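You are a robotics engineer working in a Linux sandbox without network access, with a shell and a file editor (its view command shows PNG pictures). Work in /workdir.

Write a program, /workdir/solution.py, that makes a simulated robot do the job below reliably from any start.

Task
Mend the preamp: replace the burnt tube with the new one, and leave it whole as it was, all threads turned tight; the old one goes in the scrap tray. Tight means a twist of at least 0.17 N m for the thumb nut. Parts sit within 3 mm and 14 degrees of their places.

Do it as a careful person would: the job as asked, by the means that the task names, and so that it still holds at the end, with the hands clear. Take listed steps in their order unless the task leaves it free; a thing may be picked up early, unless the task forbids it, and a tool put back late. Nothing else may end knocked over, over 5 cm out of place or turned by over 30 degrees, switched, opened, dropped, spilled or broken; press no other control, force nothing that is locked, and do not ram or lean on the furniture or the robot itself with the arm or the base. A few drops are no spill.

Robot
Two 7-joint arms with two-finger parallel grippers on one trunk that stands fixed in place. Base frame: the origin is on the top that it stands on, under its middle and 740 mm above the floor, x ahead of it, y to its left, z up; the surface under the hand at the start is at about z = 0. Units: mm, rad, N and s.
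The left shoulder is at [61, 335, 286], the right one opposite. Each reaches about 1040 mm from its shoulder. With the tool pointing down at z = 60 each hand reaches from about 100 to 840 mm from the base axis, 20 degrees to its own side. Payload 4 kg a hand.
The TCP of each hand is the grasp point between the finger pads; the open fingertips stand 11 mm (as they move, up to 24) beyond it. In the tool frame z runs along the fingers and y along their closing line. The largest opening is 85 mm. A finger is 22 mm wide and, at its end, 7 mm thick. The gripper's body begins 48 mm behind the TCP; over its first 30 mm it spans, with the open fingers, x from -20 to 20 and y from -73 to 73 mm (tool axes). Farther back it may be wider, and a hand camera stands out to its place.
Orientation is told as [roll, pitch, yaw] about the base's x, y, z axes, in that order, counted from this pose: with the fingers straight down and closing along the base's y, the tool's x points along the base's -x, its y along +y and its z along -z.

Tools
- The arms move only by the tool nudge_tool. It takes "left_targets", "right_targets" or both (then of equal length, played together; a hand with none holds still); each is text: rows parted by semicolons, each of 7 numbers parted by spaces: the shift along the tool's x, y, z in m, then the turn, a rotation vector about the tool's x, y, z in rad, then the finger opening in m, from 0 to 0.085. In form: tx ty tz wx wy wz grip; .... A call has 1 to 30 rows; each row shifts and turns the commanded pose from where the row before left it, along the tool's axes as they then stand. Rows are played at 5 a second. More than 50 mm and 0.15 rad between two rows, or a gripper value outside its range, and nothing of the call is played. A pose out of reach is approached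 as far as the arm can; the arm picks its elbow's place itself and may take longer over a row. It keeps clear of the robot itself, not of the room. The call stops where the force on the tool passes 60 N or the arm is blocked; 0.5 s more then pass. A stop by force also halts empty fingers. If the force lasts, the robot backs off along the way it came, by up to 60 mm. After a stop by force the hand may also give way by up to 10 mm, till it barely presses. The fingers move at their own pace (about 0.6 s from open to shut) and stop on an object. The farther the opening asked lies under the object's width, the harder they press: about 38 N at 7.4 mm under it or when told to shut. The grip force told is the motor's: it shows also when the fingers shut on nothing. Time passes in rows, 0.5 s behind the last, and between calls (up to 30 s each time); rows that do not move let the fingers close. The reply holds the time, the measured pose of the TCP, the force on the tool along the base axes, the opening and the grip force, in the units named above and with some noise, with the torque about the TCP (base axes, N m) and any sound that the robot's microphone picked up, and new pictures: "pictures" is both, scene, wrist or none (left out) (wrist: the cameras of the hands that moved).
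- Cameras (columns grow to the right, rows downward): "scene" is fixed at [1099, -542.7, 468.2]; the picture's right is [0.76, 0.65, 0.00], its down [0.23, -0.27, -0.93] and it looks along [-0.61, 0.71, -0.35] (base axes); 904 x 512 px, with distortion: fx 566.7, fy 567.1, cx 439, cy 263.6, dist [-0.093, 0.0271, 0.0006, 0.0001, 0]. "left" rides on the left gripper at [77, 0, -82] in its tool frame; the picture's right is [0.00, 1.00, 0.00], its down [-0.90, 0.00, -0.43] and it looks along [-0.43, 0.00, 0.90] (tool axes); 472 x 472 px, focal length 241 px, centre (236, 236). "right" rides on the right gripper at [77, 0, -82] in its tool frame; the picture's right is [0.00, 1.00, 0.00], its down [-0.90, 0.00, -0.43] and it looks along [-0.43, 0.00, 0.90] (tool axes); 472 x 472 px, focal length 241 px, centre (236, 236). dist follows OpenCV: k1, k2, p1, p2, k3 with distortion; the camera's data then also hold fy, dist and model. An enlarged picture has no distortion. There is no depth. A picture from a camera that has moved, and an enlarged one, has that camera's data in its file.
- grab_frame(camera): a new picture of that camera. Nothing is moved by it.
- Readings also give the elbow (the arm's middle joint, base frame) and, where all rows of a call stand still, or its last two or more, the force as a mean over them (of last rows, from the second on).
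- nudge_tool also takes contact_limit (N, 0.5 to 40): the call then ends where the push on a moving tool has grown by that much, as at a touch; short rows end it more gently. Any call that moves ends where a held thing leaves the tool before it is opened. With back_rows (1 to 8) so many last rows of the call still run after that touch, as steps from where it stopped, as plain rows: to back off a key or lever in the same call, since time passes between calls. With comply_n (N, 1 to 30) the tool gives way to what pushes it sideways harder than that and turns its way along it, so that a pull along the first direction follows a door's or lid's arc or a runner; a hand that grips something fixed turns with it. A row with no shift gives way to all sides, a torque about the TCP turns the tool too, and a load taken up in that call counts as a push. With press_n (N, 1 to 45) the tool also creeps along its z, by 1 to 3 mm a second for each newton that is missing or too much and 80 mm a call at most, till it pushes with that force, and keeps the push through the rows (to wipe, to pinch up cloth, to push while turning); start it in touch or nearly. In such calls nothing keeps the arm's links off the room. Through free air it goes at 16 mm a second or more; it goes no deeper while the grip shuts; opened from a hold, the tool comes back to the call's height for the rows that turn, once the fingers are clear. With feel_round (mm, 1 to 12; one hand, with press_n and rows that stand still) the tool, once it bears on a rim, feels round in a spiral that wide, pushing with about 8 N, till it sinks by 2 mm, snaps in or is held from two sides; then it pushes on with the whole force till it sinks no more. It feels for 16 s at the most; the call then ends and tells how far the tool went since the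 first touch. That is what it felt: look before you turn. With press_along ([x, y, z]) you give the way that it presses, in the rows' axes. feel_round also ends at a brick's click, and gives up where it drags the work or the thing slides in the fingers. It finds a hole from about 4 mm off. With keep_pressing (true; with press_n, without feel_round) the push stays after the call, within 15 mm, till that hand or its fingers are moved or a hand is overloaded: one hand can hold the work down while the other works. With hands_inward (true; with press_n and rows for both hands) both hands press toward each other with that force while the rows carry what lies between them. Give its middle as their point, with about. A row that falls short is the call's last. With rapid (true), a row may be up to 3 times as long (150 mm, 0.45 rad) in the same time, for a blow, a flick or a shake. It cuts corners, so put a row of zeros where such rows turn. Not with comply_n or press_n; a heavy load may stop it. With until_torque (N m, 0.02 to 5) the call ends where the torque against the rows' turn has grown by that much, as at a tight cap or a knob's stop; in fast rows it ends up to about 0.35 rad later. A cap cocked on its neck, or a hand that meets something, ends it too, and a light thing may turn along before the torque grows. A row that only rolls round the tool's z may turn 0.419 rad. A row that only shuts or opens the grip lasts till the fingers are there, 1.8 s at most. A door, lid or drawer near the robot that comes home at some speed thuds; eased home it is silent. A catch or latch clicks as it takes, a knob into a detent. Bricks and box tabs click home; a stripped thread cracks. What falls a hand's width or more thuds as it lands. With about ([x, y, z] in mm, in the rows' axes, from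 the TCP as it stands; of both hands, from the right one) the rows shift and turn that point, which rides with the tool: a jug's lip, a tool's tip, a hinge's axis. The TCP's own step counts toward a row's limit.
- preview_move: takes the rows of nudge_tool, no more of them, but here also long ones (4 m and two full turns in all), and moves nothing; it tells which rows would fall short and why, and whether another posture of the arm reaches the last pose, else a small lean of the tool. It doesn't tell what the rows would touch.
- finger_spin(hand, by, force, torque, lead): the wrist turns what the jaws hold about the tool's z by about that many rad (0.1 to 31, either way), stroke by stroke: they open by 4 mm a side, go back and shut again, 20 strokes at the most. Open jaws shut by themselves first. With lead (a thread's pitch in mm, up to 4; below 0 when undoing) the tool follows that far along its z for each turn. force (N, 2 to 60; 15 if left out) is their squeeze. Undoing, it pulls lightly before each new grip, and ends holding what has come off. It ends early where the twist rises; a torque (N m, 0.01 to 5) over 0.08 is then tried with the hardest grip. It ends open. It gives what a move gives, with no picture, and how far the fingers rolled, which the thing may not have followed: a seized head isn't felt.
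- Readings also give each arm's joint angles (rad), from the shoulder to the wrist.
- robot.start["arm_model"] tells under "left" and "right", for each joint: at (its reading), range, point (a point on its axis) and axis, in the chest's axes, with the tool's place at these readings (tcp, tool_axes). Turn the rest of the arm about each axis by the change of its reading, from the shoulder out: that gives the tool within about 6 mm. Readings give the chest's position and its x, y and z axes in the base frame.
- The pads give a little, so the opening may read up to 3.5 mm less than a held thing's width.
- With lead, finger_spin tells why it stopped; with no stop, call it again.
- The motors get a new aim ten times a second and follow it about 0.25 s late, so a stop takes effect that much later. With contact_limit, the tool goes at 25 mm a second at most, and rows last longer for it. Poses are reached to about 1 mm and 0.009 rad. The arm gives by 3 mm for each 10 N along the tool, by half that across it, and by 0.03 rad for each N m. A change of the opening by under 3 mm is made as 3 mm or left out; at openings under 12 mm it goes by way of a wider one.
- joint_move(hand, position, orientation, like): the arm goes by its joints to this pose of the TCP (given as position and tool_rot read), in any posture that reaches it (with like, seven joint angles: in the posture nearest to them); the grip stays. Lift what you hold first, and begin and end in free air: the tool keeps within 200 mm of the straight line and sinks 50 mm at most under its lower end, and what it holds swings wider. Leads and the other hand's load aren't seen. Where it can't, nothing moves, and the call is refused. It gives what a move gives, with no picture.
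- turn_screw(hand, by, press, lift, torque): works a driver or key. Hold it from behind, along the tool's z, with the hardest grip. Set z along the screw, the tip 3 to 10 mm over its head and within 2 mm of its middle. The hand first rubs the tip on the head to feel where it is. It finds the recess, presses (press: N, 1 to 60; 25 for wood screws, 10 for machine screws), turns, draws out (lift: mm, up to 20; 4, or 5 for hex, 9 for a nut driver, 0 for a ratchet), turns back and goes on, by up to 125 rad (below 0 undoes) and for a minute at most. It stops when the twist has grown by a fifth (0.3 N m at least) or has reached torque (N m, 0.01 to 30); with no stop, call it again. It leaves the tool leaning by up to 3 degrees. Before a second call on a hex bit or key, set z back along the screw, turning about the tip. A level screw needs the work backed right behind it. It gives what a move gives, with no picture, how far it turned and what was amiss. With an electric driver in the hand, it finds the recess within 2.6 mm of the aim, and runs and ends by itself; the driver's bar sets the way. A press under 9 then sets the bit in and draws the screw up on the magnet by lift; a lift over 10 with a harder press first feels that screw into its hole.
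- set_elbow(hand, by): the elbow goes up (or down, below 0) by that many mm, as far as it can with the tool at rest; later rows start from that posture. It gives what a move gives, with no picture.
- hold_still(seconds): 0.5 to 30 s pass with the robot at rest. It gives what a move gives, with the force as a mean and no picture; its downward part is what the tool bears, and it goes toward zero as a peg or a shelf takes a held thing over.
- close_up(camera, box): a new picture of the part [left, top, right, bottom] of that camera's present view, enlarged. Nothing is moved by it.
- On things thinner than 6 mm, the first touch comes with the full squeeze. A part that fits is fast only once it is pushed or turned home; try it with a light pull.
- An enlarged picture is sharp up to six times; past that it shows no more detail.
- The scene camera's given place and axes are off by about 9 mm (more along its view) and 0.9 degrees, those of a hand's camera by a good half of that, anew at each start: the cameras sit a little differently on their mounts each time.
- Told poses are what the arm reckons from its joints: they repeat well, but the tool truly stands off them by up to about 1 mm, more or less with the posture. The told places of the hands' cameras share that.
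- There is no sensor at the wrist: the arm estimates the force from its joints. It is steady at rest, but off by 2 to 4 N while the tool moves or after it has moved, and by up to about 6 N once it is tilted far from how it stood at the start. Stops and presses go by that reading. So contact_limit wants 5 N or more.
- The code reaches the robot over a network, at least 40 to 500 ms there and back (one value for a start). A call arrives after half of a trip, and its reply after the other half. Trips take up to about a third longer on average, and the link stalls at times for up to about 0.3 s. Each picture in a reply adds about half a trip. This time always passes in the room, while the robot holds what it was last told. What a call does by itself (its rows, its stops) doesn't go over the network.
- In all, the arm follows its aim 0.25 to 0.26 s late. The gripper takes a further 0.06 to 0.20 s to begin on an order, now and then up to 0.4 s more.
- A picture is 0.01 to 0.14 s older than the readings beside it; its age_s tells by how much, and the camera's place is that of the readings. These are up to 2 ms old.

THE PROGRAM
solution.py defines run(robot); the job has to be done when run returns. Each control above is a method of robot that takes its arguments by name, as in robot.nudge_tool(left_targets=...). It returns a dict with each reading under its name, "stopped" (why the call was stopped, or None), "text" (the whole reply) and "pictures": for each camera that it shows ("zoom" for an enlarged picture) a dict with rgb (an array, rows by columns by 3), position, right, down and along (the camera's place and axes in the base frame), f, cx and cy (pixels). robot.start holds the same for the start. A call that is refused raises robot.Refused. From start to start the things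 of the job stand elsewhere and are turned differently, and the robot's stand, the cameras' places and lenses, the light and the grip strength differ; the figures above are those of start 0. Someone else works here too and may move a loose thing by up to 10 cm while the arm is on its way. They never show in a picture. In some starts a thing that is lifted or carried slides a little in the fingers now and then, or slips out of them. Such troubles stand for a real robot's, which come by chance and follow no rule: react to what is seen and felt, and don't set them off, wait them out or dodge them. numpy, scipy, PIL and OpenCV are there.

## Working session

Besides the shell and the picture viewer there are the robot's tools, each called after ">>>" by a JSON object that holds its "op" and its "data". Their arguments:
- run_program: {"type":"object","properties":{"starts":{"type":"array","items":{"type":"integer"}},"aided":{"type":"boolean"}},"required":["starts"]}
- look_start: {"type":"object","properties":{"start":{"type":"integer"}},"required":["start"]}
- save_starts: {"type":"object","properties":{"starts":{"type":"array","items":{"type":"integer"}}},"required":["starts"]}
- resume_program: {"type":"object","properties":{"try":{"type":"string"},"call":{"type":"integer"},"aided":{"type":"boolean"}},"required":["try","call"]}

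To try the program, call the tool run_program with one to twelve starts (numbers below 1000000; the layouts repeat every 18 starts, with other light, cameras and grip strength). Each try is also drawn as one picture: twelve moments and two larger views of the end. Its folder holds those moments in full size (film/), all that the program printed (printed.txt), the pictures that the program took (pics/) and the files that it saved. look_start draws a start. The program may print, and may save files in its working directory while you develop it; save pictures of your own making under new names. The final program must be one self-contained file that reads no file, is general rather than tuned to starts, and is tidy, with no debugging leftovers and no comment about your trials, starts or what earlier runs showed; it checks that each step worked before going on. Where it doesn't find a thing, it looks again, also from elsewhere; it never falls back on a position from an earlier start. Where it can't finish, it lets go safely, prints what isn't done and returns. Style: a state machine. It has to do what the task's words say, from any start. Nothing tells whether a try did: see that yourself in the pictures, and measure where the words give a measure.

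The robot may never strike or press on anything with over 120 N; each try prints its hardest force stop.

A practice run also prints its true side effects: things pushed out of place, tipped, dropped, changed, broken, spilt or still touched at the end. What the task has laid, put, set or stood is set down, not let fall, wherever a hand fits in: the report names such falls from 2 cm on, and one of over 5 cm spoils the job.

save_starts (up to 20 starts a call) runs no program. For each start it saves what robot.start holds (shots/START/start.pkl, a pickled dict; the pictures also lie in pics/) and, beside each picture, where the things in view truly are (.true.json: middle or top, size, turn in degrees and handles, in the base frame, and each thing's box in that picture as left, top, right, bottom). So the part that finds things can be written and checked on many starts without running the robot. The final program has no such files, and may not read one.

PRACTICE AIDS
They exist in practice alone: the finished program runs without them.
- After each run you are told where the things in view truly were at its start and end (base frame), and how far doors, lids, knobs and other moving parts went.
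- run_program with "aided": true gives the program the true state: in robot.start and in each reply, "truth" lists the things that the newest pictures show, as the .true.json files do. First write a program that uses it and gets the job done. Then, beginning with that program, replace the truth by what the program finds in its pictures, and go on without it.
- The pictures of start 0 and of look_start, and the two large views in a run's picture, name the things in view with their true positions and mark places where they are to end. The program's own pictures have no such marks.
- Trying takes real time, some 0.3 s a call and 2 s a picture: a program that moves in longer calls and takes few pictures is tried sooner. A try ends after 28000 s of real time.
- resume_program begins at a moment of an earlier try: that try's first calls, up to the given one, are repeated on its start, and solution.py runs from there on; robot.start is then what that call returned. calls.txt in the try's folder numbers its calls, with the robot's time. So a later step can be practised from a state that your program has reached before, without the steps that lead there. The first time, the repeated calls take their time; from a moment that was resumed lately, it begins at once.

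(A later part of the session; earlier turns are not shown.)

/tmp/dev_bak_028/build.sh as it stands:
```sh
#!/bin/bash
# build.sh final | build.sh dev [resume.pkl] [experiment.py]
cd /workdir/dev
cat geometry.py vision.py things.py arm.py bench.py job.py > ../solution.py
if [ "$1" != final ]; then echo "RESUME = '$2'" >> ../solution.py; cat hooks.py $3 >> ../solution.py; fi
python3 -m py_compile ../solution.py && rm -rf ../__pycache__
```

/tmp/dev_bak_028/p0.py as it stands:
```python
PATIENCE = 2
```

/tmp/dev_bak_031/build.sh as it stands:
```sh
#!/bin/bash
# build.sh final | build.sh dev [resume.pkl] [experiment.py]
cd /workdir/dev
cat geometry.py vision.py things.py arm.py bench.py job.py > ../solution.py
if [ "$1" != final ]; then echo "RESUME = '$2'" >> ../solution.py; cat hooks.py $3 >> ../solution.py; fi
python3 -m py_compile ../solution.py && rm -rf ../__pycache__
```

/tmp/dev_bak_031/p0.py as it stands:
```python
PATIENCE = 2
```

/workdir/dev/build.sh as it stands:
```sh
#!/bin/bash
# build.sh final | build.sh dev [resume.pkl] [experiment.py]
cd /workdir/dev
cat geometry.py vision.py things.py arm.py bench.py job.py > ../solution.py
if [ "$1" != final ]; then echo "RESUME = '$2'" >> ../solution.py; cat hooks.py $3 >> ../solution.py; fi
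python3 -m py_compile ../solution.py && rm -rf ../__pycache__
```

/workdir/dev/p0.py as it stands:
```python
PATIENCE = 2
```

>>> {"op": "resume_program", "data": {"try": "031_start60", "call": 297}}

```text
start 60: the program ran to its end; ended at 1281 s after 111 calls; force stops 0; side effects: none; picture: runs/032_start60/film.png
truly, at the start (base frame, mm): tube cage middle [555.0, 60.0, 106.0], turned 90.0 degrees; tube middle [555.0, 35.0, 96.0], turned 90.0 degrees; tube middle [634.0, -122.0, 24.0], turned -93.0 degrees; thumb nut middle [555.0, -34.0, 73.0], turned 90.0 degrees; thumb nut middle [555.0, 154.0, 73.0], turned 90.0 degrees; burnt tube middle [555.0, 85.0, 96.0], turned 90.0 degrees; scrap tray top [560.0, 275.0, 13.0], turned 90.0 degrees; preamp leaflet middle [250.0, 70.0, 133.0], turned 90.0 degrees; scrap tray middle [560.0, 275.0, 20.0], turned 90.0 degrees; tube preamp middle [527.0, 60.0, 61.0], turned 90.0 degrees; brown work board middle [560.0, 70.0, 13.0], turned 90.0 degrees
truly, at the end (base frame, mm): tube cage middle [556.0, 59.0, 106.0], turned 90.0 degrees; tube middle [556.0, 35.0, 96.0], turned 90.0 degrees; tube middle [556.0, 85.0, 96.0], turned 90.0 degrees; thumb nut middle [556.0, -34.0, 73.0], turned -44.0 degrees; thumb nut middle [556.0, 154.0, 73.0], turned -130.0 degrees; burnt tube middle [562.0, 274.0, 28.0], turned -93.0 degrees; scrap tray top [560.0, 275.0, 13.0], turned 90.0 degrees; teal band shirt middle [351.0, 631.0, 35.0], its own corners (two of the hem, then the upper outer ends) [[291.0, 607.0, 1.0], [342.0, 654.0, 1.0], [457.0, 620.0, 1.0], [376.0, 592.0, 1.0]], the middle of its top edge [367.0, 610.0, 77.0], 17% lying open; scrap tray middle [560.0, 275.0, 20.0], turned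 90.0 degrees
The preamp is mended.
```

```bash
cd /workdir/dev && cat ../runs/032_start60/log.txt && ./build.sh dev /workdir/runs/031_start65/s0231.pkl p0.py
```

```text
c297 t887 refind_nut left thumb nut
   fit001 v002 recognise:left_thumb_nut 0.90 [1.4 0.9 3.5] [  1.4 -90.2   1.4] 
c302 t897 fetch_nut left thumb nut
   fit002 v004 recognise:left_thumb_nut 0.94 [1.  0.9 4. ] [  1.3 -90.2   1.3] 
   fit003 v005 pick_up:left_thumb_nut 0.86 [ 0.68  0.19  0.3  -0.14 -0.05]
   fit004 v005 pick_up:left_thumb_nut 0.91 [-0.09 -0.02 -0.1   0.07 -0.03]
c312 t948 set_down left
   fit005 v006 see_load:left_thumb_nut 1.00 [ 0.5 -0.2 -0.3] [-0.   0.2 -0. ] 
   c317 left [669.7 202.4  35.6] [-2.6 -0.5  2.3] 24.4  stopped in row 10 (left hand): touch
c319 t962 refind_nut left thumb nut
   fit006 v008 recognise:left_thumb_nut 0.76 [-1.1  3.7  2. ] [ 69.6 -66.5  72.1] 
c324 t972 fetch_nut left thumb nut
   fit007 v010 recognise:left_thumb_nut 0.72 [-2.5  3.2  3.1] [ 66.8 -68.3  69.3] 
   fit008 v011 pick_up:left_thumb_nut 0.95 [ 0.65  0.34 -1.52  1.32 -2.07]
   fit009 v011 pick_up:left_thumb_nut 0.77 [ 1.3   0.05  0.29  0.08 -0.13]
c334 t1027 set_down left
   fit010 v012 see_load:left_thumb_nut 0.98 [-0.3 -0.1  0. ] [-0.  -0.1  0. ] 
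   c338 left [668.4 200.9  35. ] [-2.  -1.7  1.8] 24.4  stopped in row 10 (left hand): touch
c340 t1041 refind_nut left thumb nut
   fit011 v016 recognise:left_thumb_nut 0.98 [-0.7  0.5 -0.4] [0.4 0.3 0. ] 
c349 t1061 take_nut left thumb nut
   fit012 v017 take_nut:left_thumb_nut 1.00 [-0.3  0.5  0. ] [0. 0. 0.] 
c358 t1077 start_nut left
   fit013 v018 see_preamp:preamp 1.00 [-3.26 -0.32  0.48]
   fit014 v019 see_load:left_thumb_nut 0.73 [-0.  -0.2  0.3] [-0.   0.5  0. ] 
   fit015 v019 start_nut:stud 0.66 [-0.39  0.39]
   c365 left [555.9 153.2  96.5] [-2.  -0.5  0.3] 24.4  stopped in row 9 (left hand): touch
c366 t1088 screw_nut left thumb nut
   fit016 v020 see_preamp:preamp 0.84 [ 0.15 -0.33  0.01]
   fit017 v021 see_nut_on_stud 0.84 [-0.14 -0.1   0.32  0.41 -0.38 85.93]
   fit018 v021 see_nut_on_stud:left_thumb_nut 0.87 [-1.15  0.54]
   fit019 v022 see_nut_on_stud 0.81 [-0.02 -0.02 -0.04  0.36 -0.28 83.92]
   fit020 v022 see_nut_on_stud:left_thumb_nut 0.81 [-1.25  0.69]
   fit021 v023 see_nut_on_stud 0.84 [-0.04 -0.26  0.09  0.4  -0.15 81.33]
   fit022 v023 see_nut_on_stud:left_thumb_nut 0.83 [-1.08  0.97]
   fit023 v024 see_nut_on_stud 0.85 [-0.02  0.05 -0.06  0.36 -0.05 80.03]
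   fit024 v024 see_nut_on_stud:left_thumb_nut 0.89 [0.42 0.76]
   fit025 v025 see_nut_on_stud 0.86 [ 0.46  0.35 -0.14  0.42 -0.2  79.85]
   fit026 v025 see_nut_on_stud:left_thumb_nut 0.87 [-1.31  0.99]
   c403 left [556.  153.   92.7] [-1.6 -1.2  0.1] 37.7  the twist at the wrist rose to the torque asked for
   c405 left [556.  152.7  92.5] [-2.2 -1.3 -0.1] 37.7  the twist at the wrist rose to the torque asked for
c406 t1275 None
end c408 t1281 [('cage', 'fitted'), ('new tube', 'plugged'), ('good tube', 'plugged'), ('burnt tube', 'scrapped'), ('right thumb nut', 'tight'), ('left thumb nut', 'tight')]
```

>>> {"op": "resume_program", "data": {"try": "031_start65", "call": 231}}

```text
start 65: the program ran to its end; ended at 1198 s after 181 calls; force stops 0; side effects: none; picture: runs/033_start65/film.png
truly, at the start (base frame, mm): tube cage middle [456.0, 46.0, 106.0], turned 135.0 degrees; tube middle [474.0, 28.0, 96.0], turned 135.0 degrees; tube middle [643.0, -178.0, 15.0], turned -122.0 degrees; thumb nut middle [523.0, -21.0, 73.0], turned 135.0 degrees; thumb nut middle [390.0, 112.0, 73.0], turned 135.0 degrees; burnt tube middle [438.0, 64.0, 96.0], turned 135.0 degrees; scrap tray top [308.0, 202.0, 13.0], turned 135.0 degrees; preamp leaflet middle [234.0, -162.0, 133.0], turned 135.0 degrees; scrap tray middle [308.0, 202.0, 20.0], turned 135.0 degrees; tube preamp middle [436.0, 26.0, 61.0], turned 135.0 degrees; brown work board middle [453.0, 57.0, 13.0], turned 135.0 degrees
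truly, at the end (base frame, mm): tube cage middle [457.0, 46.0, 106.0], turned 135.0 degrees; tube middle [473.0, 28.0, 96.0], turned 135.0 degrees; tube middle [438.0, 64.0, 96.0], turned 136.0 degrees; thumb nut middle [522.0, -20.0, 73.0], turned 45.0 degrees; thumb nut middle [389.0, 112.0, 73.0], turned 65.0 degrees; burnt tube middle [308.0, 204.0, 28.0], turned -43.0 degrees; scrap tray top [307.0, 201.0, 13.0], turned 135.0 degrees
start_nut: the right thumb nut has left the fingers
The preamp is mended.
```

```bash
cd /workdir/dev && cat ../runs/033_start65/log.txt | cut -c1-170 | head -70
```

```text
c231 t605 refind_nut right thumb nut
   fit001 v002 recognise:right_thumb_nut 0.95 [ 6.2 -3.2  0.2] [   0.  -179.2    0.1] 
c236 t612 fetch_nut right thumb nut
   fit002 v006 recognise:right_thumb_nut 0.89 [1.5 1.  1. ] [  -0.  -179.5   -0. ] 
   fit003 v007 pick_up:right_thumb_nut 0.63 [-0.47 -0.22  0.76  2.92 -3.01]
   fit004 v007 pick_up:right_thumb_nut 0.66 [-0.07  0.01  0.18 -1.01  0.02]
c252 t673 set_down left
   fit005 v008 see_load:right_thumb_nut 0.77 [-0.1  0.  -0.2] [-0.   2.7  0. ] 
c258 t688 refind_nut right thumb nut
   fit006 v010 recognise:right_thumb_nut 0.96 [-2.  -1.   4.5] [-70.5 -68.8 -70.2] 
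c263 t697 fetch_nut right thumb nut
   fit007 v012 recognise:right_thumb_nut 0.94 [-2.  -1.3  4.5] [-70.5 -68.8 -70.1] 
   fit008 v013 pick_up:right_thumb_nut 0.67 [ 0.43 -0.62 -0.72 -0.05 -0.41]
   fit009 v013 pick_up:right_thumb_nut 0.79 [ 0.5   0.06  0.93 -0.03  0.12]
c274 t743 set_down right
   fit010 v014 see_load:right_thumb_nut 1.00 [-0.5 -0.4  0.7] [ 0.  -0.8  0. ] 
   c278 right [668.3 -25.3  33.3] [ 1.6  0.3 -0.8] 24.9  stopped in row 10 (right hand): touch
c280 t757 refind_nut right thumb nut
   fit011 v016 recognise:right_thumb_nut 0.97 [-0.9 -0.4 -0.7] [-0.4  0.6  0. ] 
c285 t766 take_nut right thumb nut
   fit012 v017 take_nut:right_thumb_nut 1.00 [ 0.2 -0.9  0. ] [0. 0. 0.] 
c294 t784 start_nut left
   c295 left [573.7 -16.6 111.7] [ 0.8 -0.5 -1.3] 12.3  stopped in row 5 (left hand): the held thing left the tool
   !! c295 the right thumb nut has left the fingers
c295 t786 refind_nut right thumb nut
   fit013 v019 recognise:right_thumb_nut 0.97 [-1.5  0.1  0.1] [-0.3  0.7  0. ] 
c300 t794 take_nut right thumb nut
   fit014 v020 take_nut:right_thumb_nut 1.00 [-0.2  0.   0. ] [0. 0. 0.] 
c306 t803 start_nut left
   fit015 v021 see_preamp:preamp 0.82 [-0.38  0.99 -0.22]
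   fit016 v022 see_load:right_thumb_nut 1.00 [-0.1  0.1  0. ] [ 0.  -0.1  0. ] 
   fit017 v022 start_nut:stud 0.78 [-0.48 -0.12]
   c311 left [521.5 -20.1  96.3] [ 1.1 -1.1  1.5] 24.9  stopped in row 9 (left hand): touch
c312 t811 screw_nut right thumb nut
   fit018 v023 see_preamp:preamp 0.83 [0.5  0.26 0.02]
   fit019 v024 see_nut_on_stud 0.80 [-0.43 -0.93 -0.65  0.22 -0.46 87.51]
   fit020 v024 see_nut_on_stud:right_thumb_nut 1.00 [-0.76  0.42]
   fit021 v025 see_nut_on_stud 0.72 [ 0.2  -0.05 -0.14  0.13 -0.4  85.18]
   fit022 v025 see_nut_on_stud:right_thumb_nut 0.85 [-0.4   1.03]
   fit023 v026 see_nut_on_stud 0.77 [-0.24 -0.01  0.    0.17 -0.4  82.8 ]
   fit024 v026 see_nut_on_stud:right_thumb_nut 0.90 [-0.8   1.44]
   fit025 v027 see_nut_on_stud 0.77 [ 0.15 -0.15  0.05  0.29 -0.48 81.33]
   fit026 v027 see_nut_on_stud:right_thumb_nut 0.94 [-0.48  0.77]
   c345 left [521.8 -20.5  93.6] [ 1.2 -0.2 -0.2] 37.6  the twist at the wrist rose to the torque asked for
   c347 left [522.6 -21.   92.9] [ 1.1 -0.5 -0.7] 37.6  the twist at the wrist rose to the torque asked for
c348 t980 take_nut left thumb nut
   fit027 v028 take_nut:left_thumb_nut 1.00 [-0.3 -0.9  0. ] [0. 0. 0.] 
c360 t1002 start_nut right
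   fit028 v029 see_preamp:preamp 0.95 [-1.34 -0.51  0.25]
   fit029 v030 see_load:left_thumb_nut 0.98 [ 0.2 -0.4  0.3] [ 0.   0.2 -0. ] 
   fit030 v030 start_nut:stud 0.97 [-0.22  0.55]
   c366 right [389.4 112.   99.3] [-1.6  1.4  1.1] 24.9  stopped in row 12 (right hand): touch
c367 t1011 screw_nut left thumb nut
   fit031 v031 see_preamp:preamp 0.70 [ 0.22 -0.83  0.13]
   fit032 v032 see_nut_on_stud 0.85 [-0.15  0.17  0.08  0.49 -0.29 85.56]
   fit033 v032 see_nut_on_stud:left_thumb_nut 0.90 [-0.14  0.8 ]
   fit034 v033 see_nut_on_stud 0.83 [ 0.01 -0.21  0.07  0.56 -0.23 83.37]
   fit035 v033 see_nut_on_stud:left_thumb_nut 0.85 [-0.87  0.77]
   fit036 v034 see_nut_on_stud 0.86 [ 0.08 -0.15  0.02  0.55 -0.32 81.17]
   fit037 v034 see_nut_on_stud:left_thumb_nut 0.91 [-1.55  1.28]
   fit038 v035 see_nut_on_stud 0.90 [ 0.08 -0.1   0.02  0.54 -0.32 80.17]
   fit039 v035 see_nut_on_stud:left_thumb_nut 0.97 [-1.18  1.09]
   fit040 v036 see_nut_on_stud 0.87 [-0.07  0.22 -0.01  0.5  -0.22 79.59]
   fit041 v036 see_nut_on_stud:left_thumb_nut 0.93 [-0.8   0.95]
   c407 right [389.1 112.4  93.1] [-1.4  1.4  1.2] 37.6  the twist at the wrist rose to the torque asked for
   c409 right [389.5 112.3  92.9] [-0.7  2.8  0.1] 37.6  the twist at the wrist rose to the torque asked for
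c410 t1190 None
end c412 t1197 [('cage', 'fitted'), ('new tube', 'plugged'), ('good tube', 'plugged'), ('burnt tube', 'scrapped'), ('right thumb nut', 'tight'), ('left thumb nut', 'tight
```

```bash
cd /workdir/dev && cat tr.sh; ./tr.sh 033_start65 286 296 260; ./tr.sh 031_start60 292 298 260;  ./tr.sh 031_start65 226 232 260
```

```text
#!/bin/bash
awk -v a=$2 -v b=$3 '{n=substr($1,2)+0; if (n>=a && n<=b) print}' /workdir/runs/$1/trace.txt | sed 's/nudge_tool//; s/the force on the tool changed by as much as was asked/touch/' | cut -c1-${4:-200}; echo
c286 t771.0  right 20 {} p [ 518.9 -488.8  350.8] yaw -0.00 tilt 0.00 off [-1.1  1.2  0.8] 0.002 F [ 0.3  2.1 -0.2] Mz -0.04 o 85.1 g 0.1 j [-0.34  0.42 -0.01  1.18  0.    1.54  0.33] | 
c287 t772.0  right 2 {} p [ 520.8 -490.2  349.7] yaw -0.00 tilt 0.00 off [ 0.8 -0.2 -0.3] 0.002 F [0.9 2.8 1.2] Mz 0.04 o 85.1 g 0.1 j [-0.34  0.43 -0.01  1.18  0.    1.54  0.33] | 
c288 t777.5  left 21 {} p [666.8 -10.9  58.2] yaw -0.78 tilt 0.00 off [-0.9 -0.3 -0.3] 0.001 F [ 0.  -0.1  1. ] Mz 0.04 o 40.5 g 0.0 j [ 0.38  1.24 -0.53  0.6   0.51  1.38  0.1 ] | 
c290 t778.9  left 2 {} p [666.9 -11.4  58. ] yaw -0.78 tilt 0.00 off [-1.   0.1 -0.5] 0.001 F [-0.1 -0.5 -0.2] Mz 0.02 o 32.3 g 0.1 j [ 0.39  1.24 -0.53  0.6   0.5   1.38  0.1 ] | 
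c291 t780.0  left 2 {} p [668.1 -11.4  57.8] yaw -0.78 tilt 0.00 off [-0.8  0.2 -0.7] 0.001 F [ 0.2 -0.7 -0.9] Mz 0.01 o 32.3 g 0.1 j [ 0.39  1.24 -0.53  0.59  0.5   1.38  0.1 ] | 
c292 t782.0  left 7 {'contact_limit': 9.0} p [667.7 -12.1  33.4] yaw -0.78 tilt 0.00 off [-1.2 -0.5 -0.1] 0.001 F [ 2.  -1.5  1. ] Mz 0.24 o 32.3 g 0.1 j [ 0.39  1.27 -0.52  0.61  0.51  1.34  0.1 ] | 
c293 t783.4  left 2 {} p [667.9 -12.2  33.9] yaw -0.78 tilt 0.00 off [-1.  -0.6  0.4] 0.001 F [ 2.1 -1.3  1.6] Mz 0.24 o 24.9 g 38.5 j [ 0.38  1.27 -0.52  0.61  0.51  1.33  0.1 ] | 
c294 t784.5  left 2 {} p [667.6 -12.2  42.9] yaw -0.78 tilt 0.00 off [-1.3 -0.6 -0.6] 0.001 F [ 1.1 -0.5 -1.1] Mz 0.15 o 24.9 g 38.9 j [ 0.39  1.26 -0.52  0.6   0.5   1.35  0.1 ] | 
c295 t786.0  left 8 {} p [573.7 -16.6 111.7] yaw -0.78 tilt 0.00 off [ 50.9   3.6 -25.3] 0.004 F [ 0.8 -0.5 -1.3] Mz 0.02 o 12.3 g 0.2 j [ 0.36  0.98 -0.56  1.06  0.49  1.23 -0.1 ] | 
c296 t787.7  left 5 {} p [573.5 -16.4 157.3] yaw -0.78 tilt 0.00 off [-0.2  0.2  0.6] 0.004 F [-0.6 -0.5  0.4] Mz -0.11 o 12.3 g 0.0 j [ 0.36  0.93 -0.57  0.99  0.46  1.33 -0.07] | 

c292 t879.1  left 2 {} p [590.4 168.5 111.9] yaw 1.55 tilt 0.00 off [ 0.6  0.7 -0.6] 0.003 F [-2.7 -1.5  0. ] Mz 0.00 o 32.5 g 0.0 j [ 0.48  0.77  0.33  1.39 -0.27  1.02 -1.64] | 
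c293 t880.3  left 2 {} p [589.7 167.9 112.2] yaw 1.55 tilt 0.00 off [ 0.5  0.8 -0.3] 0.003 F [-2.3 -1.1 -0.2] Mz -0.08 o 32.5 g 0.1 j [ 0.48  0.77  0.33  1.39 -0.27  1.02 -1.64] | 
c294 t882.5  left 7 {'contact_limit': 9.0} p [590.2 167.4  88.8] yaw 1.55 tilt 0.00 off [1.  0.3 1.3] 0.004 F [-2.8 -0.1  4. ] Mz 0.07 o 32.8 g 0.2 j [ 0.47  0.8   0.33  1.41 -0.28  0.97 -1.63] | 
c295 t884.0  left 2 {} p [590.4 167.2  89.6] yaw 1.54 tilt 0.00 off [1.2 0.1 2.1] 0.005 F [-2.2 -0.2  4.4] Mz 0.06 o 24.4 g 33.8 j [ 0.48  0.8   0.33  1.41 -0.28  0.97 -1.63] | 
c296 t885.2  left 2 {} p [589.  167.8  96.2] yaw 1.54 tilt 0.00 off [-0.2  0.7 -1.3] 0.004 F [-2.3 -0.4 -0.2] Mz -0.05 o 24.4 g 34.1 j [ 0.48  0.79  0.33  1.41 -0.28  0.99 -1.63] | 
c297 t886.8  left 5 {} p [560.6 153.2 136.5] yaw 1.54 tilt 0.00 off [ 0.7  0.4 -0.5] 0.005 F [-1.5 -1.7  0. ] Mz 0.02 o 12.7 g 0.1 j [ 0.54  0.69  0.35  1.46 -0.26  1.03 -1.68] | 
c298 t888.6  left 5 {} p [560.5 153.  181.6] yaw 1.54 tilt 0.00 off [-0.1 -0.2  0.1] 0.002 F [-1.8 -1.  -1.5] Mz -0.02 o 12.7 g 0.2 j [ 0.55  0.64  0.36  1.4  -0.23  1.15 -1.7 ] | 

c226 t598.4  left 2 {} p [557.2  -6.1 111.7] yaw -0.78 tilt 0.01 off [-0.2  0.8 -0.8] 0.006 F [ 0.  -0.5  0.3] Mz 0.05 o 32.3 g 0.1 j [ 0.3   0.97 -0.68  1.15  0.58  1.22 -0.17] | 
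c227 t599.4  left 2 {} p [557.   -7.1 111.6] yaw -0.78 tilt 0.01 off [-0.7  0.7 -0.9] 0.006 F [ 0.3 -0.7  0.9] Mz 0.03 o 32.3 g 0.0 j [ 0.3   0.97 -0.68  1.15  0.58  1.22 -0.17] | 
c228 t601.4  left 7 {'contact_limit': 9.0} p [557.2  -7.   89.2] yaw -0.78 tilt 0.01 off [-0.5  0.8  1.7] 0.005 F [-0.8  0.5  4.8] Mz 0.15 o 32.3 g 0.4 j [ 0.3   0.99 -0.66  1.17  0.59  1.17 -0.18] | 
c229 t602.6  left 2 {} p [556.6  -7.8  89.6] yaw -0.78 tilt 0.01 off [-1.1 -0.   2.1] 0.005 F [-0.2 -1.1  3.7] Mz 0.16 o 24.9 g 39.1 j [ 0.3   0.99 -0.66  1.17  0.59  1.17 -0.18] | 
c230 t603.7  left 2 {} p [557.7  -7.2  96.1] yaw -0.78 tilt 0.01 off [-0.   0.6 -1.4] 0.007 F [ 0.  -0.2 -1.3] Mz -0.06 o 24.9 g 38.8 j [ 0.3   0.99 -0.66  1.16  0.59  1.19 -0.18] | 
c231 t605.0  left 5 {} p [522.3 -20.2 136.3] yaw -0.78 tilt 0.01 off [-0.6  0.1 -0.7] 0.006 F [ 0.5 -0.8  0.1] Mz -0.08 o 12.3 g 0.1 j [ 0.33  0.89 -0.68  1.22  0.55  1.22 -0.23] | 
c232 t606.7  left 5 {} p [522.4 -20.5 181.2] yaw -0.78 tilt 0.01 off [ 0.1 -0.3 -0.1] 0.002 F [-0.6 -1.6 -1.1] Mz -0.05 o 12.3 g 0.0 j [ 0.33  0.85 -0.69  1.15  0.52  1.32 -0.2 ] | 
```

```bash
cd /workdir/dev && grep -n "^c\|!!\|twist" ../runs/031_start59/log.txt | tail -16 | cut -c1-200; grep finger_spin ../runs/031_start59/trace.txt | sed "s/{.*}//" | cut -c1-420
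```

```text
69:c194 t551 take_cage
72:c203 t568 fit_cage left
79:c226 t600 take_nut right thumb nut
81:c233 t609 start_nut left
86:c240 t618 screw_nut right thumb nut
96:   c273 left [523.2 -20.   92.8] [ 0.3 -0.6  1. ] 37.2  the twist at the wrist rose to the torque asked for
97:   c275 left [523.6 -20.3  93.2] [0.6 0.7 1.3] 37.2  the twist at the wrist rose to the torque asked for
98:c276 t785 take_nut left thumb nut
100:c284 t803 start_nut right
105:c294 t815 screw_nut left thumb nut
121:   c346 right [390.5 114.4  93. ] [ 1.  -2.2 -0.2] 37.6  the twist at the wrist rose to the torque asked for
130:   !! c376 the left thumb nut does not get tight
131:c376 t1194 screw_nut left thumb nut
137:   c393 right [389.  117.5  92.6] [-0.9 -1.1 -0.8] 36.4  the twist at the wrist rose to the torque asked for
138:   c395 right [388.7 118.1  93.6] [-0.1 -0.8  0. ] 36.4  the twist at the wrist rose to the torque asked for
139:c396 t1250 None
c273 t769.1 finger_spin left 1  p [523.2 -20.   92.8] yaw -0.73 tilt 0.01 off [-0.5 -0.3 -0.2] 0.301 F [ 0.3 -0.6  1. ] Mz -0.03 o 37.2 g 0.0 j [ 0.53  0.85 -0.22  1.28  0.2   1.02 -0.04] | 
c275 t783.2 finger_spin left 1  p [523.6 -20.3  93.2] yaw -0.74 tilt 0.00 off [-0.1 -0.6  0.2] 0.303 F [0.6 0.7 1.3] Mz 0.08 o 37.2 g 0.0 j [ 0.61  0.84 -0.07  1.28  0.06  1.02  0.05] | 
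c318 t920.3 finger_spin right 1  p [390.4 112.3  92.8] yaw 2.00 tilt 0.01 off [ 0.1 -0.2 -0.2] 0.703 F [ 0.2 -0.4 -0.5] Mz -0.06 o 37.6 g 0.0 j [ 0.53  0.93 -0.78  1.4   0.69  1.09  0.57] | 
c325 t952.4 finger_spin right 1  p [390.5 112.8  92.9] yaw 2.00 tilt 0.00 off [ 0.   0.1 -0.1] 0.699 F [ 0.1 -0.5 -0.7] Mz -0.01 o 37.2 g 0.1 j [ 0.49  0.97 -0.88  1.38  0.77  1.15  0.53] | 
c332 t987.5 finger_spin right 1  p [390.1 113.6  92.6] yaw 2.01 tilt 0.00 off [-0.1  0.5 -0.4] 0.684 F [ 0.4 -1.6 -0.8] Mz 0.09 o 37.6 g 0.0 j [ 0.57  0.9  -0.68  1.39  0.6   1.06  0.65] | 
c339 t1020.7 finger_spin right 1  p [390.  114.1  93.1] yaw 2.00 tilt 0.00 off [0.2 0.1 0.1] 0.693 F [ 0.4 -0.5  0.4] Mz -0.06 o 37.6 g 0.0 j [ 0.54  0.93 -0.76  1.39  0.67  1.1   0.59] | 
c346 t1051.1 finger_spin right 1  p [390.5 114.4  93. ] yaw 2.70 tilt 0.00 off [0.7 0.4 0. ] 0.007 F [ 1.  -2.2 -0.2] Mz 0.00 o 37.6 g 0.0 j [ 0.4   1.13 -1.21  1.38  1.06  1.33  1.07] | 
c348 t1059.7 finger_spin right 1  p [389.9 114.8  92.8] yaw 2.00 tilt 0.00 off [ 0.1  0.9 -0.2] 0.694 F [0.4 0.2 1.2] Mz -0.04 o 37.2 g 0.1 j [ 0.53  0.93 -0.77  1.38  0.67  1.1   0.59] | 
c355 t1092.3 finger_spin right 1  p [389.8 115.4  93.3] yaw 2.00 tilt 0.01 off [0.1 0.5 0.3] 0.698 F [ 0.5 -0.9  0. ] Mz 0.01 o 37.2 g 0.1 j [ 0.54  0.93 -0.77  1.38  0.68  1.1   0.58] | 
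c362 t1127.6 finger_spin right 1  p [389.3 115.6  93.2] yaw 2.00 tilt 0.00 off [-0.1  0.6  0.2] 0.695 F [-0.2 -0.4 -0.9] Mz -0.04 o 37.2 g 0.0 j [ 0.57  0.9  -0.69  1.38  0.61  1.07  0.63] | 
c369 t1160.6 finger_spin right 1  p [390.  115.8  92.8] yaw 2.00 tilt 0.00 off [ 0.5  0.4 -0.2] 0.694 F [-0.2 -1.   0.5] Mz 0.04 o 37.2 g 0.1 j [ 0.56  0.91 -0.72  1.38  0.64  1.08  0.61] | 
c376 t1193.9 finger_spin right 1  p [389.9 116.3  93.1] yaw 1.94 tilt 0.00 off [ 0.6 -0.   0.1] 0.750 F [ 0.2 -0.1 -0.4] Mz -0.07 o 37.2 g 0.1 j [ 0.56  0.92 -0.73  1.38  0.64  1.08  0.56] | 
c393 t1235.2 finger_spin right 1  p [389.  117.5  92.6] yaw 2.62 tilt 0.00 off [-0.3  0.6 -0.4] 0.071 F [-0.9 -1.1 -0.8] Mz -0.07 o 36.4 g 0.0 j [ 0.44  1.06 -1.06  1.37  0.93  1.25  1.05] | 
c395 t1248.3 finger_spin right 1  p [388.7 118.1  93.6] yaw 2.64 tilt 0.01 off [-0.7  1.2  0.6] 0.052 F [-0.1 -0.8  0. ] Mz 0.02 o 36.4 g 0.0 j [ 0.44  1.05 -1.06  1.38  0.93  1.24  1.07] | 
```

```bash
cd /workdir/runs && for d in 030_* 031_*; do echo $d $(grep finger_spin $d/trace.txt | awk '{h=$4=="" ? "" : $4; s=($0 ~ /torque asked for/) ? "T" : (($0 ~ /stopped|rose/) ? "r" : "-"); printf "%s%s ", substr($3,1,0) substr($4,1,1), s}'); done
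```

```text
030_start14 r- r- r- l- l- l- l-
030_start15 l- l- l- r- r- r- r-
030_start17 l- l- l- r- r- r- r- r-
030_start29 l- l- r- r- r- r-
030_start36 r- r- r- l- l- l-
030_start40 r- r- r- r- r- r-
030_start41
030_start42 l- l- l- l- l- l-
030_start43 l- l- l- l- l- l- l-
030_start44 l- l- l- l- l- l-
030_start47 l- l- r- r- r- r-
030_start48 l- l- l- l- l- l- l- l-
031_start54 r- r- r- r- l- l- l-
031_start55 l- l- l- l- l- l-
031_start56 r- r- r- r- l- l-
031_start57 r- r- r- r- l- l- l-
031_start58 r- r- r- r- r- r-
031_start59 l- l- r- r- r- r- r- r- r- r- r- r- r- r-
031_start60 l- l-
031_start61 l- l- l- l- l-
031_start62 l- l- l- l- l- l-
031_start63 l- l- l- l- r- r-
031_start64 l- l- l- r- r- r- r-
031_start65 l- l- l- l- l- l- l- l- l- l- l- l-
```

```bash
cd /workdir/dev && grep -ln "until_torque" *.py; ./tr.sh 031_start59 298 333 400 | sed 's/ j \[.*//; s/yaw//; s/tilt [0-9.]*//' | cut -c1-170
```

```text
e11.py
e9.py
c299 t819.0  right 2 {} p [389.8 113.4 121.1]  2.35  off [-0.4  0.8 -0.2] 0.004 F [ 0.4 -1.4 -0.6] Mz -0.02 o 31.6 g 0.0
c300 t820.0  right 2 {} p [391.  112.4 121.1]  2.35  off [ 0.5  0.5 -0.2] 0.004 F [-0.4 -1.1 -0.7] Mz 0.02 o 31.6 g 0.1
c301 t821.0  right 2 {} p [389.9 112.6 121.2]  2.35  off [ 0.2  0.6 -0.1] 0.004 F [-0.3 -0.1  0.1] Mz 0.07 o 31.6 g 0.0
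c302 t822.9  right 6 {'contact_limit': 9.0} p [389.5 112.7  97. ]  2.35  off [-0.2  0.7 -0.8] 0.004 F [-0.6 -0.2  2. ] Mz 0.05 o 31.6 g 0.1
c303 t832.7  right 29 {} p [390.2 112.5  96.7]  1.75  off [ 0.1 -0.1 -0.5] 0.003 F [ 1.4 -5.5  2.3] Mz 0.01 o 24.4 g 44.4
c304 t843.5  right 30 {} p [390.2 112.5  96.5]  1.75  off [ 0.1 -0.1 -0.1] 0.004 F [ 1.5 -3.1  2.5] Mz -0.03 o 24.8 g 44.8
c305 t854.2  right 30 {} p [390.3 112.3  95.7]  1.75  off [ 0.2 -0.3 -0.4] 0.003 F [ 0.3 -4.3  0.5] Mz -0.10 o 24.8 g 45.0
c306 t864.8  right 30 {} p [390.3 112.5  95.4]  1.75  off [ 0.2 -0.1 -0.1] 0.007 F [ 0.6 -1.1  0.3] Mz -0.10 o 24.8 g 44.8
c307 t866.1  right 2 {} p [390.1 112.5  95.4]  1.75  off [-0.  -0.1 -0.1] 0.010 F [ 0.  -0.8 -0.3] Mz -0.02 o 32.4 g 0.1
c308 t867.5  right 4 {} p [390.5 113.   95.1]  2.35  off [ 0.4  0.4 -0.4] 0.004 F [ 0.3 -1.3  0.2] Mz -0.09 o 32.4 g 0.0
c310 t877.8  right 29 {} p [390.4 112.7  94.9]  1.75  off [-0.1  0.1 -0.2] 0.003 F [-2.  -2.4  1.8] Mz -0.08 o 24.8 g 44.6
c311 t888.6  right 30 {} p [390.2 112.2  94.3]  1.74  off [-0.3 -0.4 -0.2] 0.010 F [-1.8 -4.1  1.7] Mz 0.12 o 24.4 g 44.9
c312 t899.4  right 30 {} p [390.2 112.5  93.8]  1.75  off [-0.3 -0.1 -0.1] 0.009 F [-2.6 -2.1  0.3] Mz -0.08 o 24.8 g 45.3
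c313 t909.8  right 30 {} p [390.5 111.8  93.1]  1.74  off [ 0.  -0.8 -0.3] 0.008 F [-1.5 -3.8  2. ] Mz 0.07 o 24.8 g 45.1
c314 t911.0  right 2 {} p [391.2 113.   93.1]  1.75  off [ 0.7  0.4 -0.3] 0.004 F [-0.5 -0.9 -0.2] Mz -0.02 o 31.6 g 0.1
c315 t912.5  right 4 {} p [391.1 112.9  93.4]  2.35  off [ 0.6  0.3 -0. ] 0.004 F [-0.3 -0.4  0.8] Mz -0.01 o 31.6 g 0.1
c317 t914.2  right 3 {} p [391.  112.8  92.7]  2.70  off [ 0.7  0.3 -0.3] 0.004 F [-0.6 -1.6  0.4] Mz 0.00 o 31.6 g 0.0
c318 t920.3 finger_spin right 1 {'hand': 'right', 'by': 0.7, 'force': 30, 'torque': 0.24, 'lead': 1.0} p [390.4 112.3  92.8]  2.00  off [ 0.1 -0.2 -0.2] 0.703 F [ 0.2 -0.
c319 t931.3  right 30 {} p [390.4 113.   92.5]  1.75  off [-0.   0.5 -0.5] 0.007 F [-1.   0.5 -1.3] Mz 0.00 o 24.8 g 44.5
c320 t941.9  right 30 {} p [390.4 113.3  92.5]  1.75  off [-0.   0.8 -0.5] 0.008 F [-0.6  1.   0.1] Mz 0.10 o 24.8 g 44.3
c321 t943.1  right 2 {} p [390.7 112.8  93. ]  1.75  off [ 0.3  0.3 -0. ] 0.007 F [ 0.8 -1.4 -0.3] Mz 0.12 o 31.6 g 0.0
c322 t944.6  right 4 {} p [390.9 112.6  93. ]  2.35  off [ 0.5  0.1 -0. ] 0.004 F [-0.5 -1.7 -0.2] Mz 0.01 o 31.6 g 0.0
c324 t946.3  right 3 {} p [390.6 112.7  92.9]  2.70  off [ 0.1  0.  -0.1] 0.005 F [ 0.3 -0.5 -0.2] Mz 0.01 o 31.6 g 0.1
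c325 t952.4 finger_spin right 1 {'hand': 'right', 'by': 0.7, 'force': 30, 'torque': 0.24, 'lead': 1.0} p [390.5 112.8  92.9]  2.00  off [ 0.   0.1 -0.1] 0.699 F [ 0.1 -0.
c326 t963.1  right 30 {} p [390.3 113.   92.1]  1.75  off [-0.2  0.3 -0.9] 0.004 F [-0.2 -1.4  0. ] Mz -0.01 o 24.8 g 44.6
c327 t968.0  right 10 {} p [390.4 112.7  92.2]  1.75  off [-0.1  0.  -0.8] 0.006 F [ 0.8 -3.8  0.3] Mz -0.07 o 24.8 g 44.7
c328 t970.0  right 2 {} p [390.3 113.5  93.7]  1.75  off [-0.2  0.8  0.7] 0.006 F [-0.1 -1.7  0.3] Mz -0.05 o 31.6 g 0.1
c329 t971.5  right 4 {} p [390.9 112.6  92.9]  2.35  off [ 0.4 -0.1 -0.1] 0.004 F [-0.5 -2.1 -0.4] Mz -0.03 o 31.6 g 0.0
c331 t973.1  right 3 {} p [390.1 113.3  92.9]  2.70  off [-0.1  0.2 -0.1] 0.005 F [-0.6 -0.1  0.8] Mz -0.08 o 31.6 g 0.0
c332 t987.5 finger_spin right 1 {'hand': 'right', 'by': 0.7, 'force': 30, 'torque': 0.24, 'lead': 1.0} p [390.1 113.6  92.6]  2.01  off [-0.1  0.5 -0.4] 0.684 F [ 0.4 -1.
c333 t998.3  right 30 {} p [390.2 113.   92.4]  1.75  off [-0.1 -0.1 -0.6] 0.000 F [ 0.6  0.7 -1. ] Mz -0.05 o 24.8 g 44.9
```

```bash
cd /workdir/dev && cat e9.py e11.py e12.py e13.py; ls ../runs | head -40 | tr '\n' ' '; grep -l "until_torque" ../runs/*/printed.txt ../runs/*/calls.txt 2>/dev/null | head
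```

```text
def fine(a,p,R=None):
    p=np.array(p,float); go(a,p,R,still=1)
    for i in range(5):
        e=p-a.p; e[2]=0
        if np.linalg.norm(e)<0.35: break
        go(a,a.aim_p+0.7*e,still=1)
def run(robot):
    g=Rig(robot); L,R=g.left,g.right
    a=R; b=-math.pi/2; A=0.6; xy=(555,-84)
    go(L,[450,330,300])
    go(a,[641,-150,100],hand_down(b),40); fine(a,[641,-150,35.5]); a.play(a.rest(1,15)+a.rest(1))
    go(a,[641,-150,115]); 
    for dx,dy in [(0,0),(1,0),(-1,0),(2,0),(-2,0),(0,2),(0,-2),(3,0),(0,0)]:
        fine(a,[555+dx,-84+dy,112]); p0=a.p; t=g.truth('thumb nut')[0]
        go(a,at_height(a.aim_p,92),step=2,contact_limit=6); say(a,(dx,dy,p0[:2])); print('   ',t,g.truth('thumb nut')[0])
        if (dx,dy)!=(0,0) or t is None: go(a,at_height(a.aim_p,112),step=5)
        elif 'done' not in dir(): done=1; go(a,at_height(a.aim_p,112),step=5)
    z=a.p[2]-1.5
    xy=a.p[:2]
    go(a,[*xy,z])
    for k in range(40):
        if k: a.play(a.rest(1,32)+a.line(vec(*xy,z),hand_down(b+A),arc=0.41,direct=True)+a.rest(1)+a.rest(1,15))
        if k: z-=0.19
        r=a.play(a.line(vec(*xy,z),hand_down(b-A),arc=0.2 if k>25 else 0.41,direct=True)+a.rest(2),until_torque=0.25)
        if k%5==0 or k>27 or r: say(a,k); print('    ',g.truth('thumb nut')[0])
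        if r: print(r); break
def run(robot):
    g=Rig(robot); L,R=g.left,g.right
    a=R; b=-math.pi/2; A=0.6; xy=(554.8,-84); z=92.5
    def yaw(): return g.truth('thumb nut')[0][1]
    def regrip(grip=15,z=92.5): a.play(a.rest(1,32)+a.line(vec(*xy,z),hand_down(b+A),arc=0.41,direct=True)+a.rest(1)+a.rest(1,grip)+a.rest(2))
    for grip,z,arc,T in [(15,92.5,.1,.3),(15,92.5,.1,.4),(15,92.5,.1,.5),(15,92.5,.1,.6),(15,92.5,.1,.8),(0,92.5,.1,.5),(0,92.5,.1,.7),(0,90,.1,.5),(0,90,.1,.7),(0,92.5,.04,.3),(0,92.5,.04,.4),(0,92.5,.04,.5)]:
        regrip(grip,z); m0=a.read('moment')[2]
        r=a.play(a.line(vec(*xy,z),hand_down(b-A),arc=arc,direct=True),until_torque=T)
        print(grip,z,arc,T,'turned %.2f'%(b+A-bearing(a.R[:,0])),'m',m0,a.read('moment')[2],'g',a.read('grip_force'),a.opening,yaw(),(r or '')[:60],g.reply.get('heard',''))
    for T in (0.2,0.3,0.5):
        a.play(a.rest(1,32)+a.line(vec(*xy,92.5),hand_down(b+0.2),arc=0.41,direct=True)+a.rest(1))
        g.call('finger_spin',hand='right',by=0.4,force=40,torque=T,lead=1.0); a.resync(); say(a,T); print(g.reply['text'].split('chest axes')[1][50:], yaw())
def run(robot):
    g=Rig(robot); L,R=g.left,g.right
    a=R; b=-math.pi/2; A=0.45; xy=(555,-84)
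    go(L,[400,330,400],hand_down(-2.5)); go(a,[*xy,230],hand_down(b),34); go(a,[*xy,110]); go(a,[*xy,93],step=10)
    def st(): 
        t=g.robot.grab_frame(camera='right')['truth']
        return [x['yaw'] for x in t if x['name']=='thumb nut'][0],[x['centre'][:2]+[x['yaw']] for x in t if x['name']=='tube preamp']
    def stroke(s,z,grip):
        a.play(a.rest(1,32)+a.line(vec(*xy,z),hand_down(b+s*A),arc=0.41,direct=True)+a.rest(1)+a.rest(1,grip)+a.rest(1))
        m0=a.read('moment')[2]; h=g.reply.get('heard',''); z0=a.p[2]
        a.play(a.line(vec(*xy,z),hand_down(b-s*A),arc=0.15,direct=True))
        return '%.0f(%.2f %.2f %.1f%s)'%(st()[0],m0,a.read('moment')[2],z0,h+g.reply.get('heard',''))
    print('first',[stroke(1,93,15) for i in range(2)])
    for z,grip in [(93,15),(95,15),(91.5,15),(90,15),(93,0),(90,0),(93,22)]:
        print(z,grip,'undo',*[stroke(-1,z,grip) for i in range(2)],'do',*[stroke(1,z,grip) for i in range(4)],st()[1],a.read('grip_force'))
        g.zoom('scene','s_%d'%z,[*xy,80],25)
def run(robot):
    g=Rig(robot); L,R=g.left,g.right
    a=R; b=-math.pi/2; A=0.2; xy=(555.8,-86.7)
    def st(): 
        t=g.robot.grab_frame(camera='right')['truth']
        return [x['yaw'] for x in t if x['name']=='thumb nut'][0],[x['centre'][:2] for x in t if x['name']=='tube preamp']
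    a.play(a.rest(1,32)+a.line(vec(*xy,95),hand_down(b))+a.rest(2)); a.resync()
    a.play(a.line(vec(*xy,95),hand_down(b),grip=27)+a.rest(2))
    go(a,[*xy,84],step=0.7,contact_limit=6); say(a,'tip touch')
    g.zoom('scene','s_touch',[*xy,65],35)
    for z in (97,94,92,91,90,89.3,92):
        a.play(a.line(vec(*xy,z),hand_down(b),grip=32)+a.rest(2)); f0=a.read('force')[2]
        a.play(a.rest(1,0)+a.rest(1)); f1=a.read('force')[2]
        m={1:[],-1:[]}; y=[]; zz=[]
        for i in range(12):
            s=1 if i%2 else -1
            a.play(a.line(vec(*xy,z),hand_down(b-s*A),arc=0.14,direct=True)); m[s].append(a.read('moment')[2]); zz.append(a.p[2])
            if i>9: y.append(st()[0])
        print(z,'z %.1f'%np.mean(zz),'F',f0,f1,'T %.2f'%((np.mean(m[1])-np.mean(m[-1]))/2),np.array(m[1]),np.array(m[-1]),y,st()[1],a.opening,a.read('grip_force'))
        a.play(a.rest(1,32))
002_start0 003_start0 004_start0 005_start0 006_start0 007_start0 008_start0 009_start0 010_start0 011_start0 012_start0 013_start0 014_start0 015_start0 016_start0 017_start0 017_start1 017_start12 017_start5 018_start0 018_start1 018_start12 018_start5 019_start0 020_start0 021_start0 022_start0 023_start0 024_start0 025_start0 025_start12 025_start5 026_start1 026_start2 026_start3 026_start4 026_start5 026_start6 026_start7 026_start8 
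```

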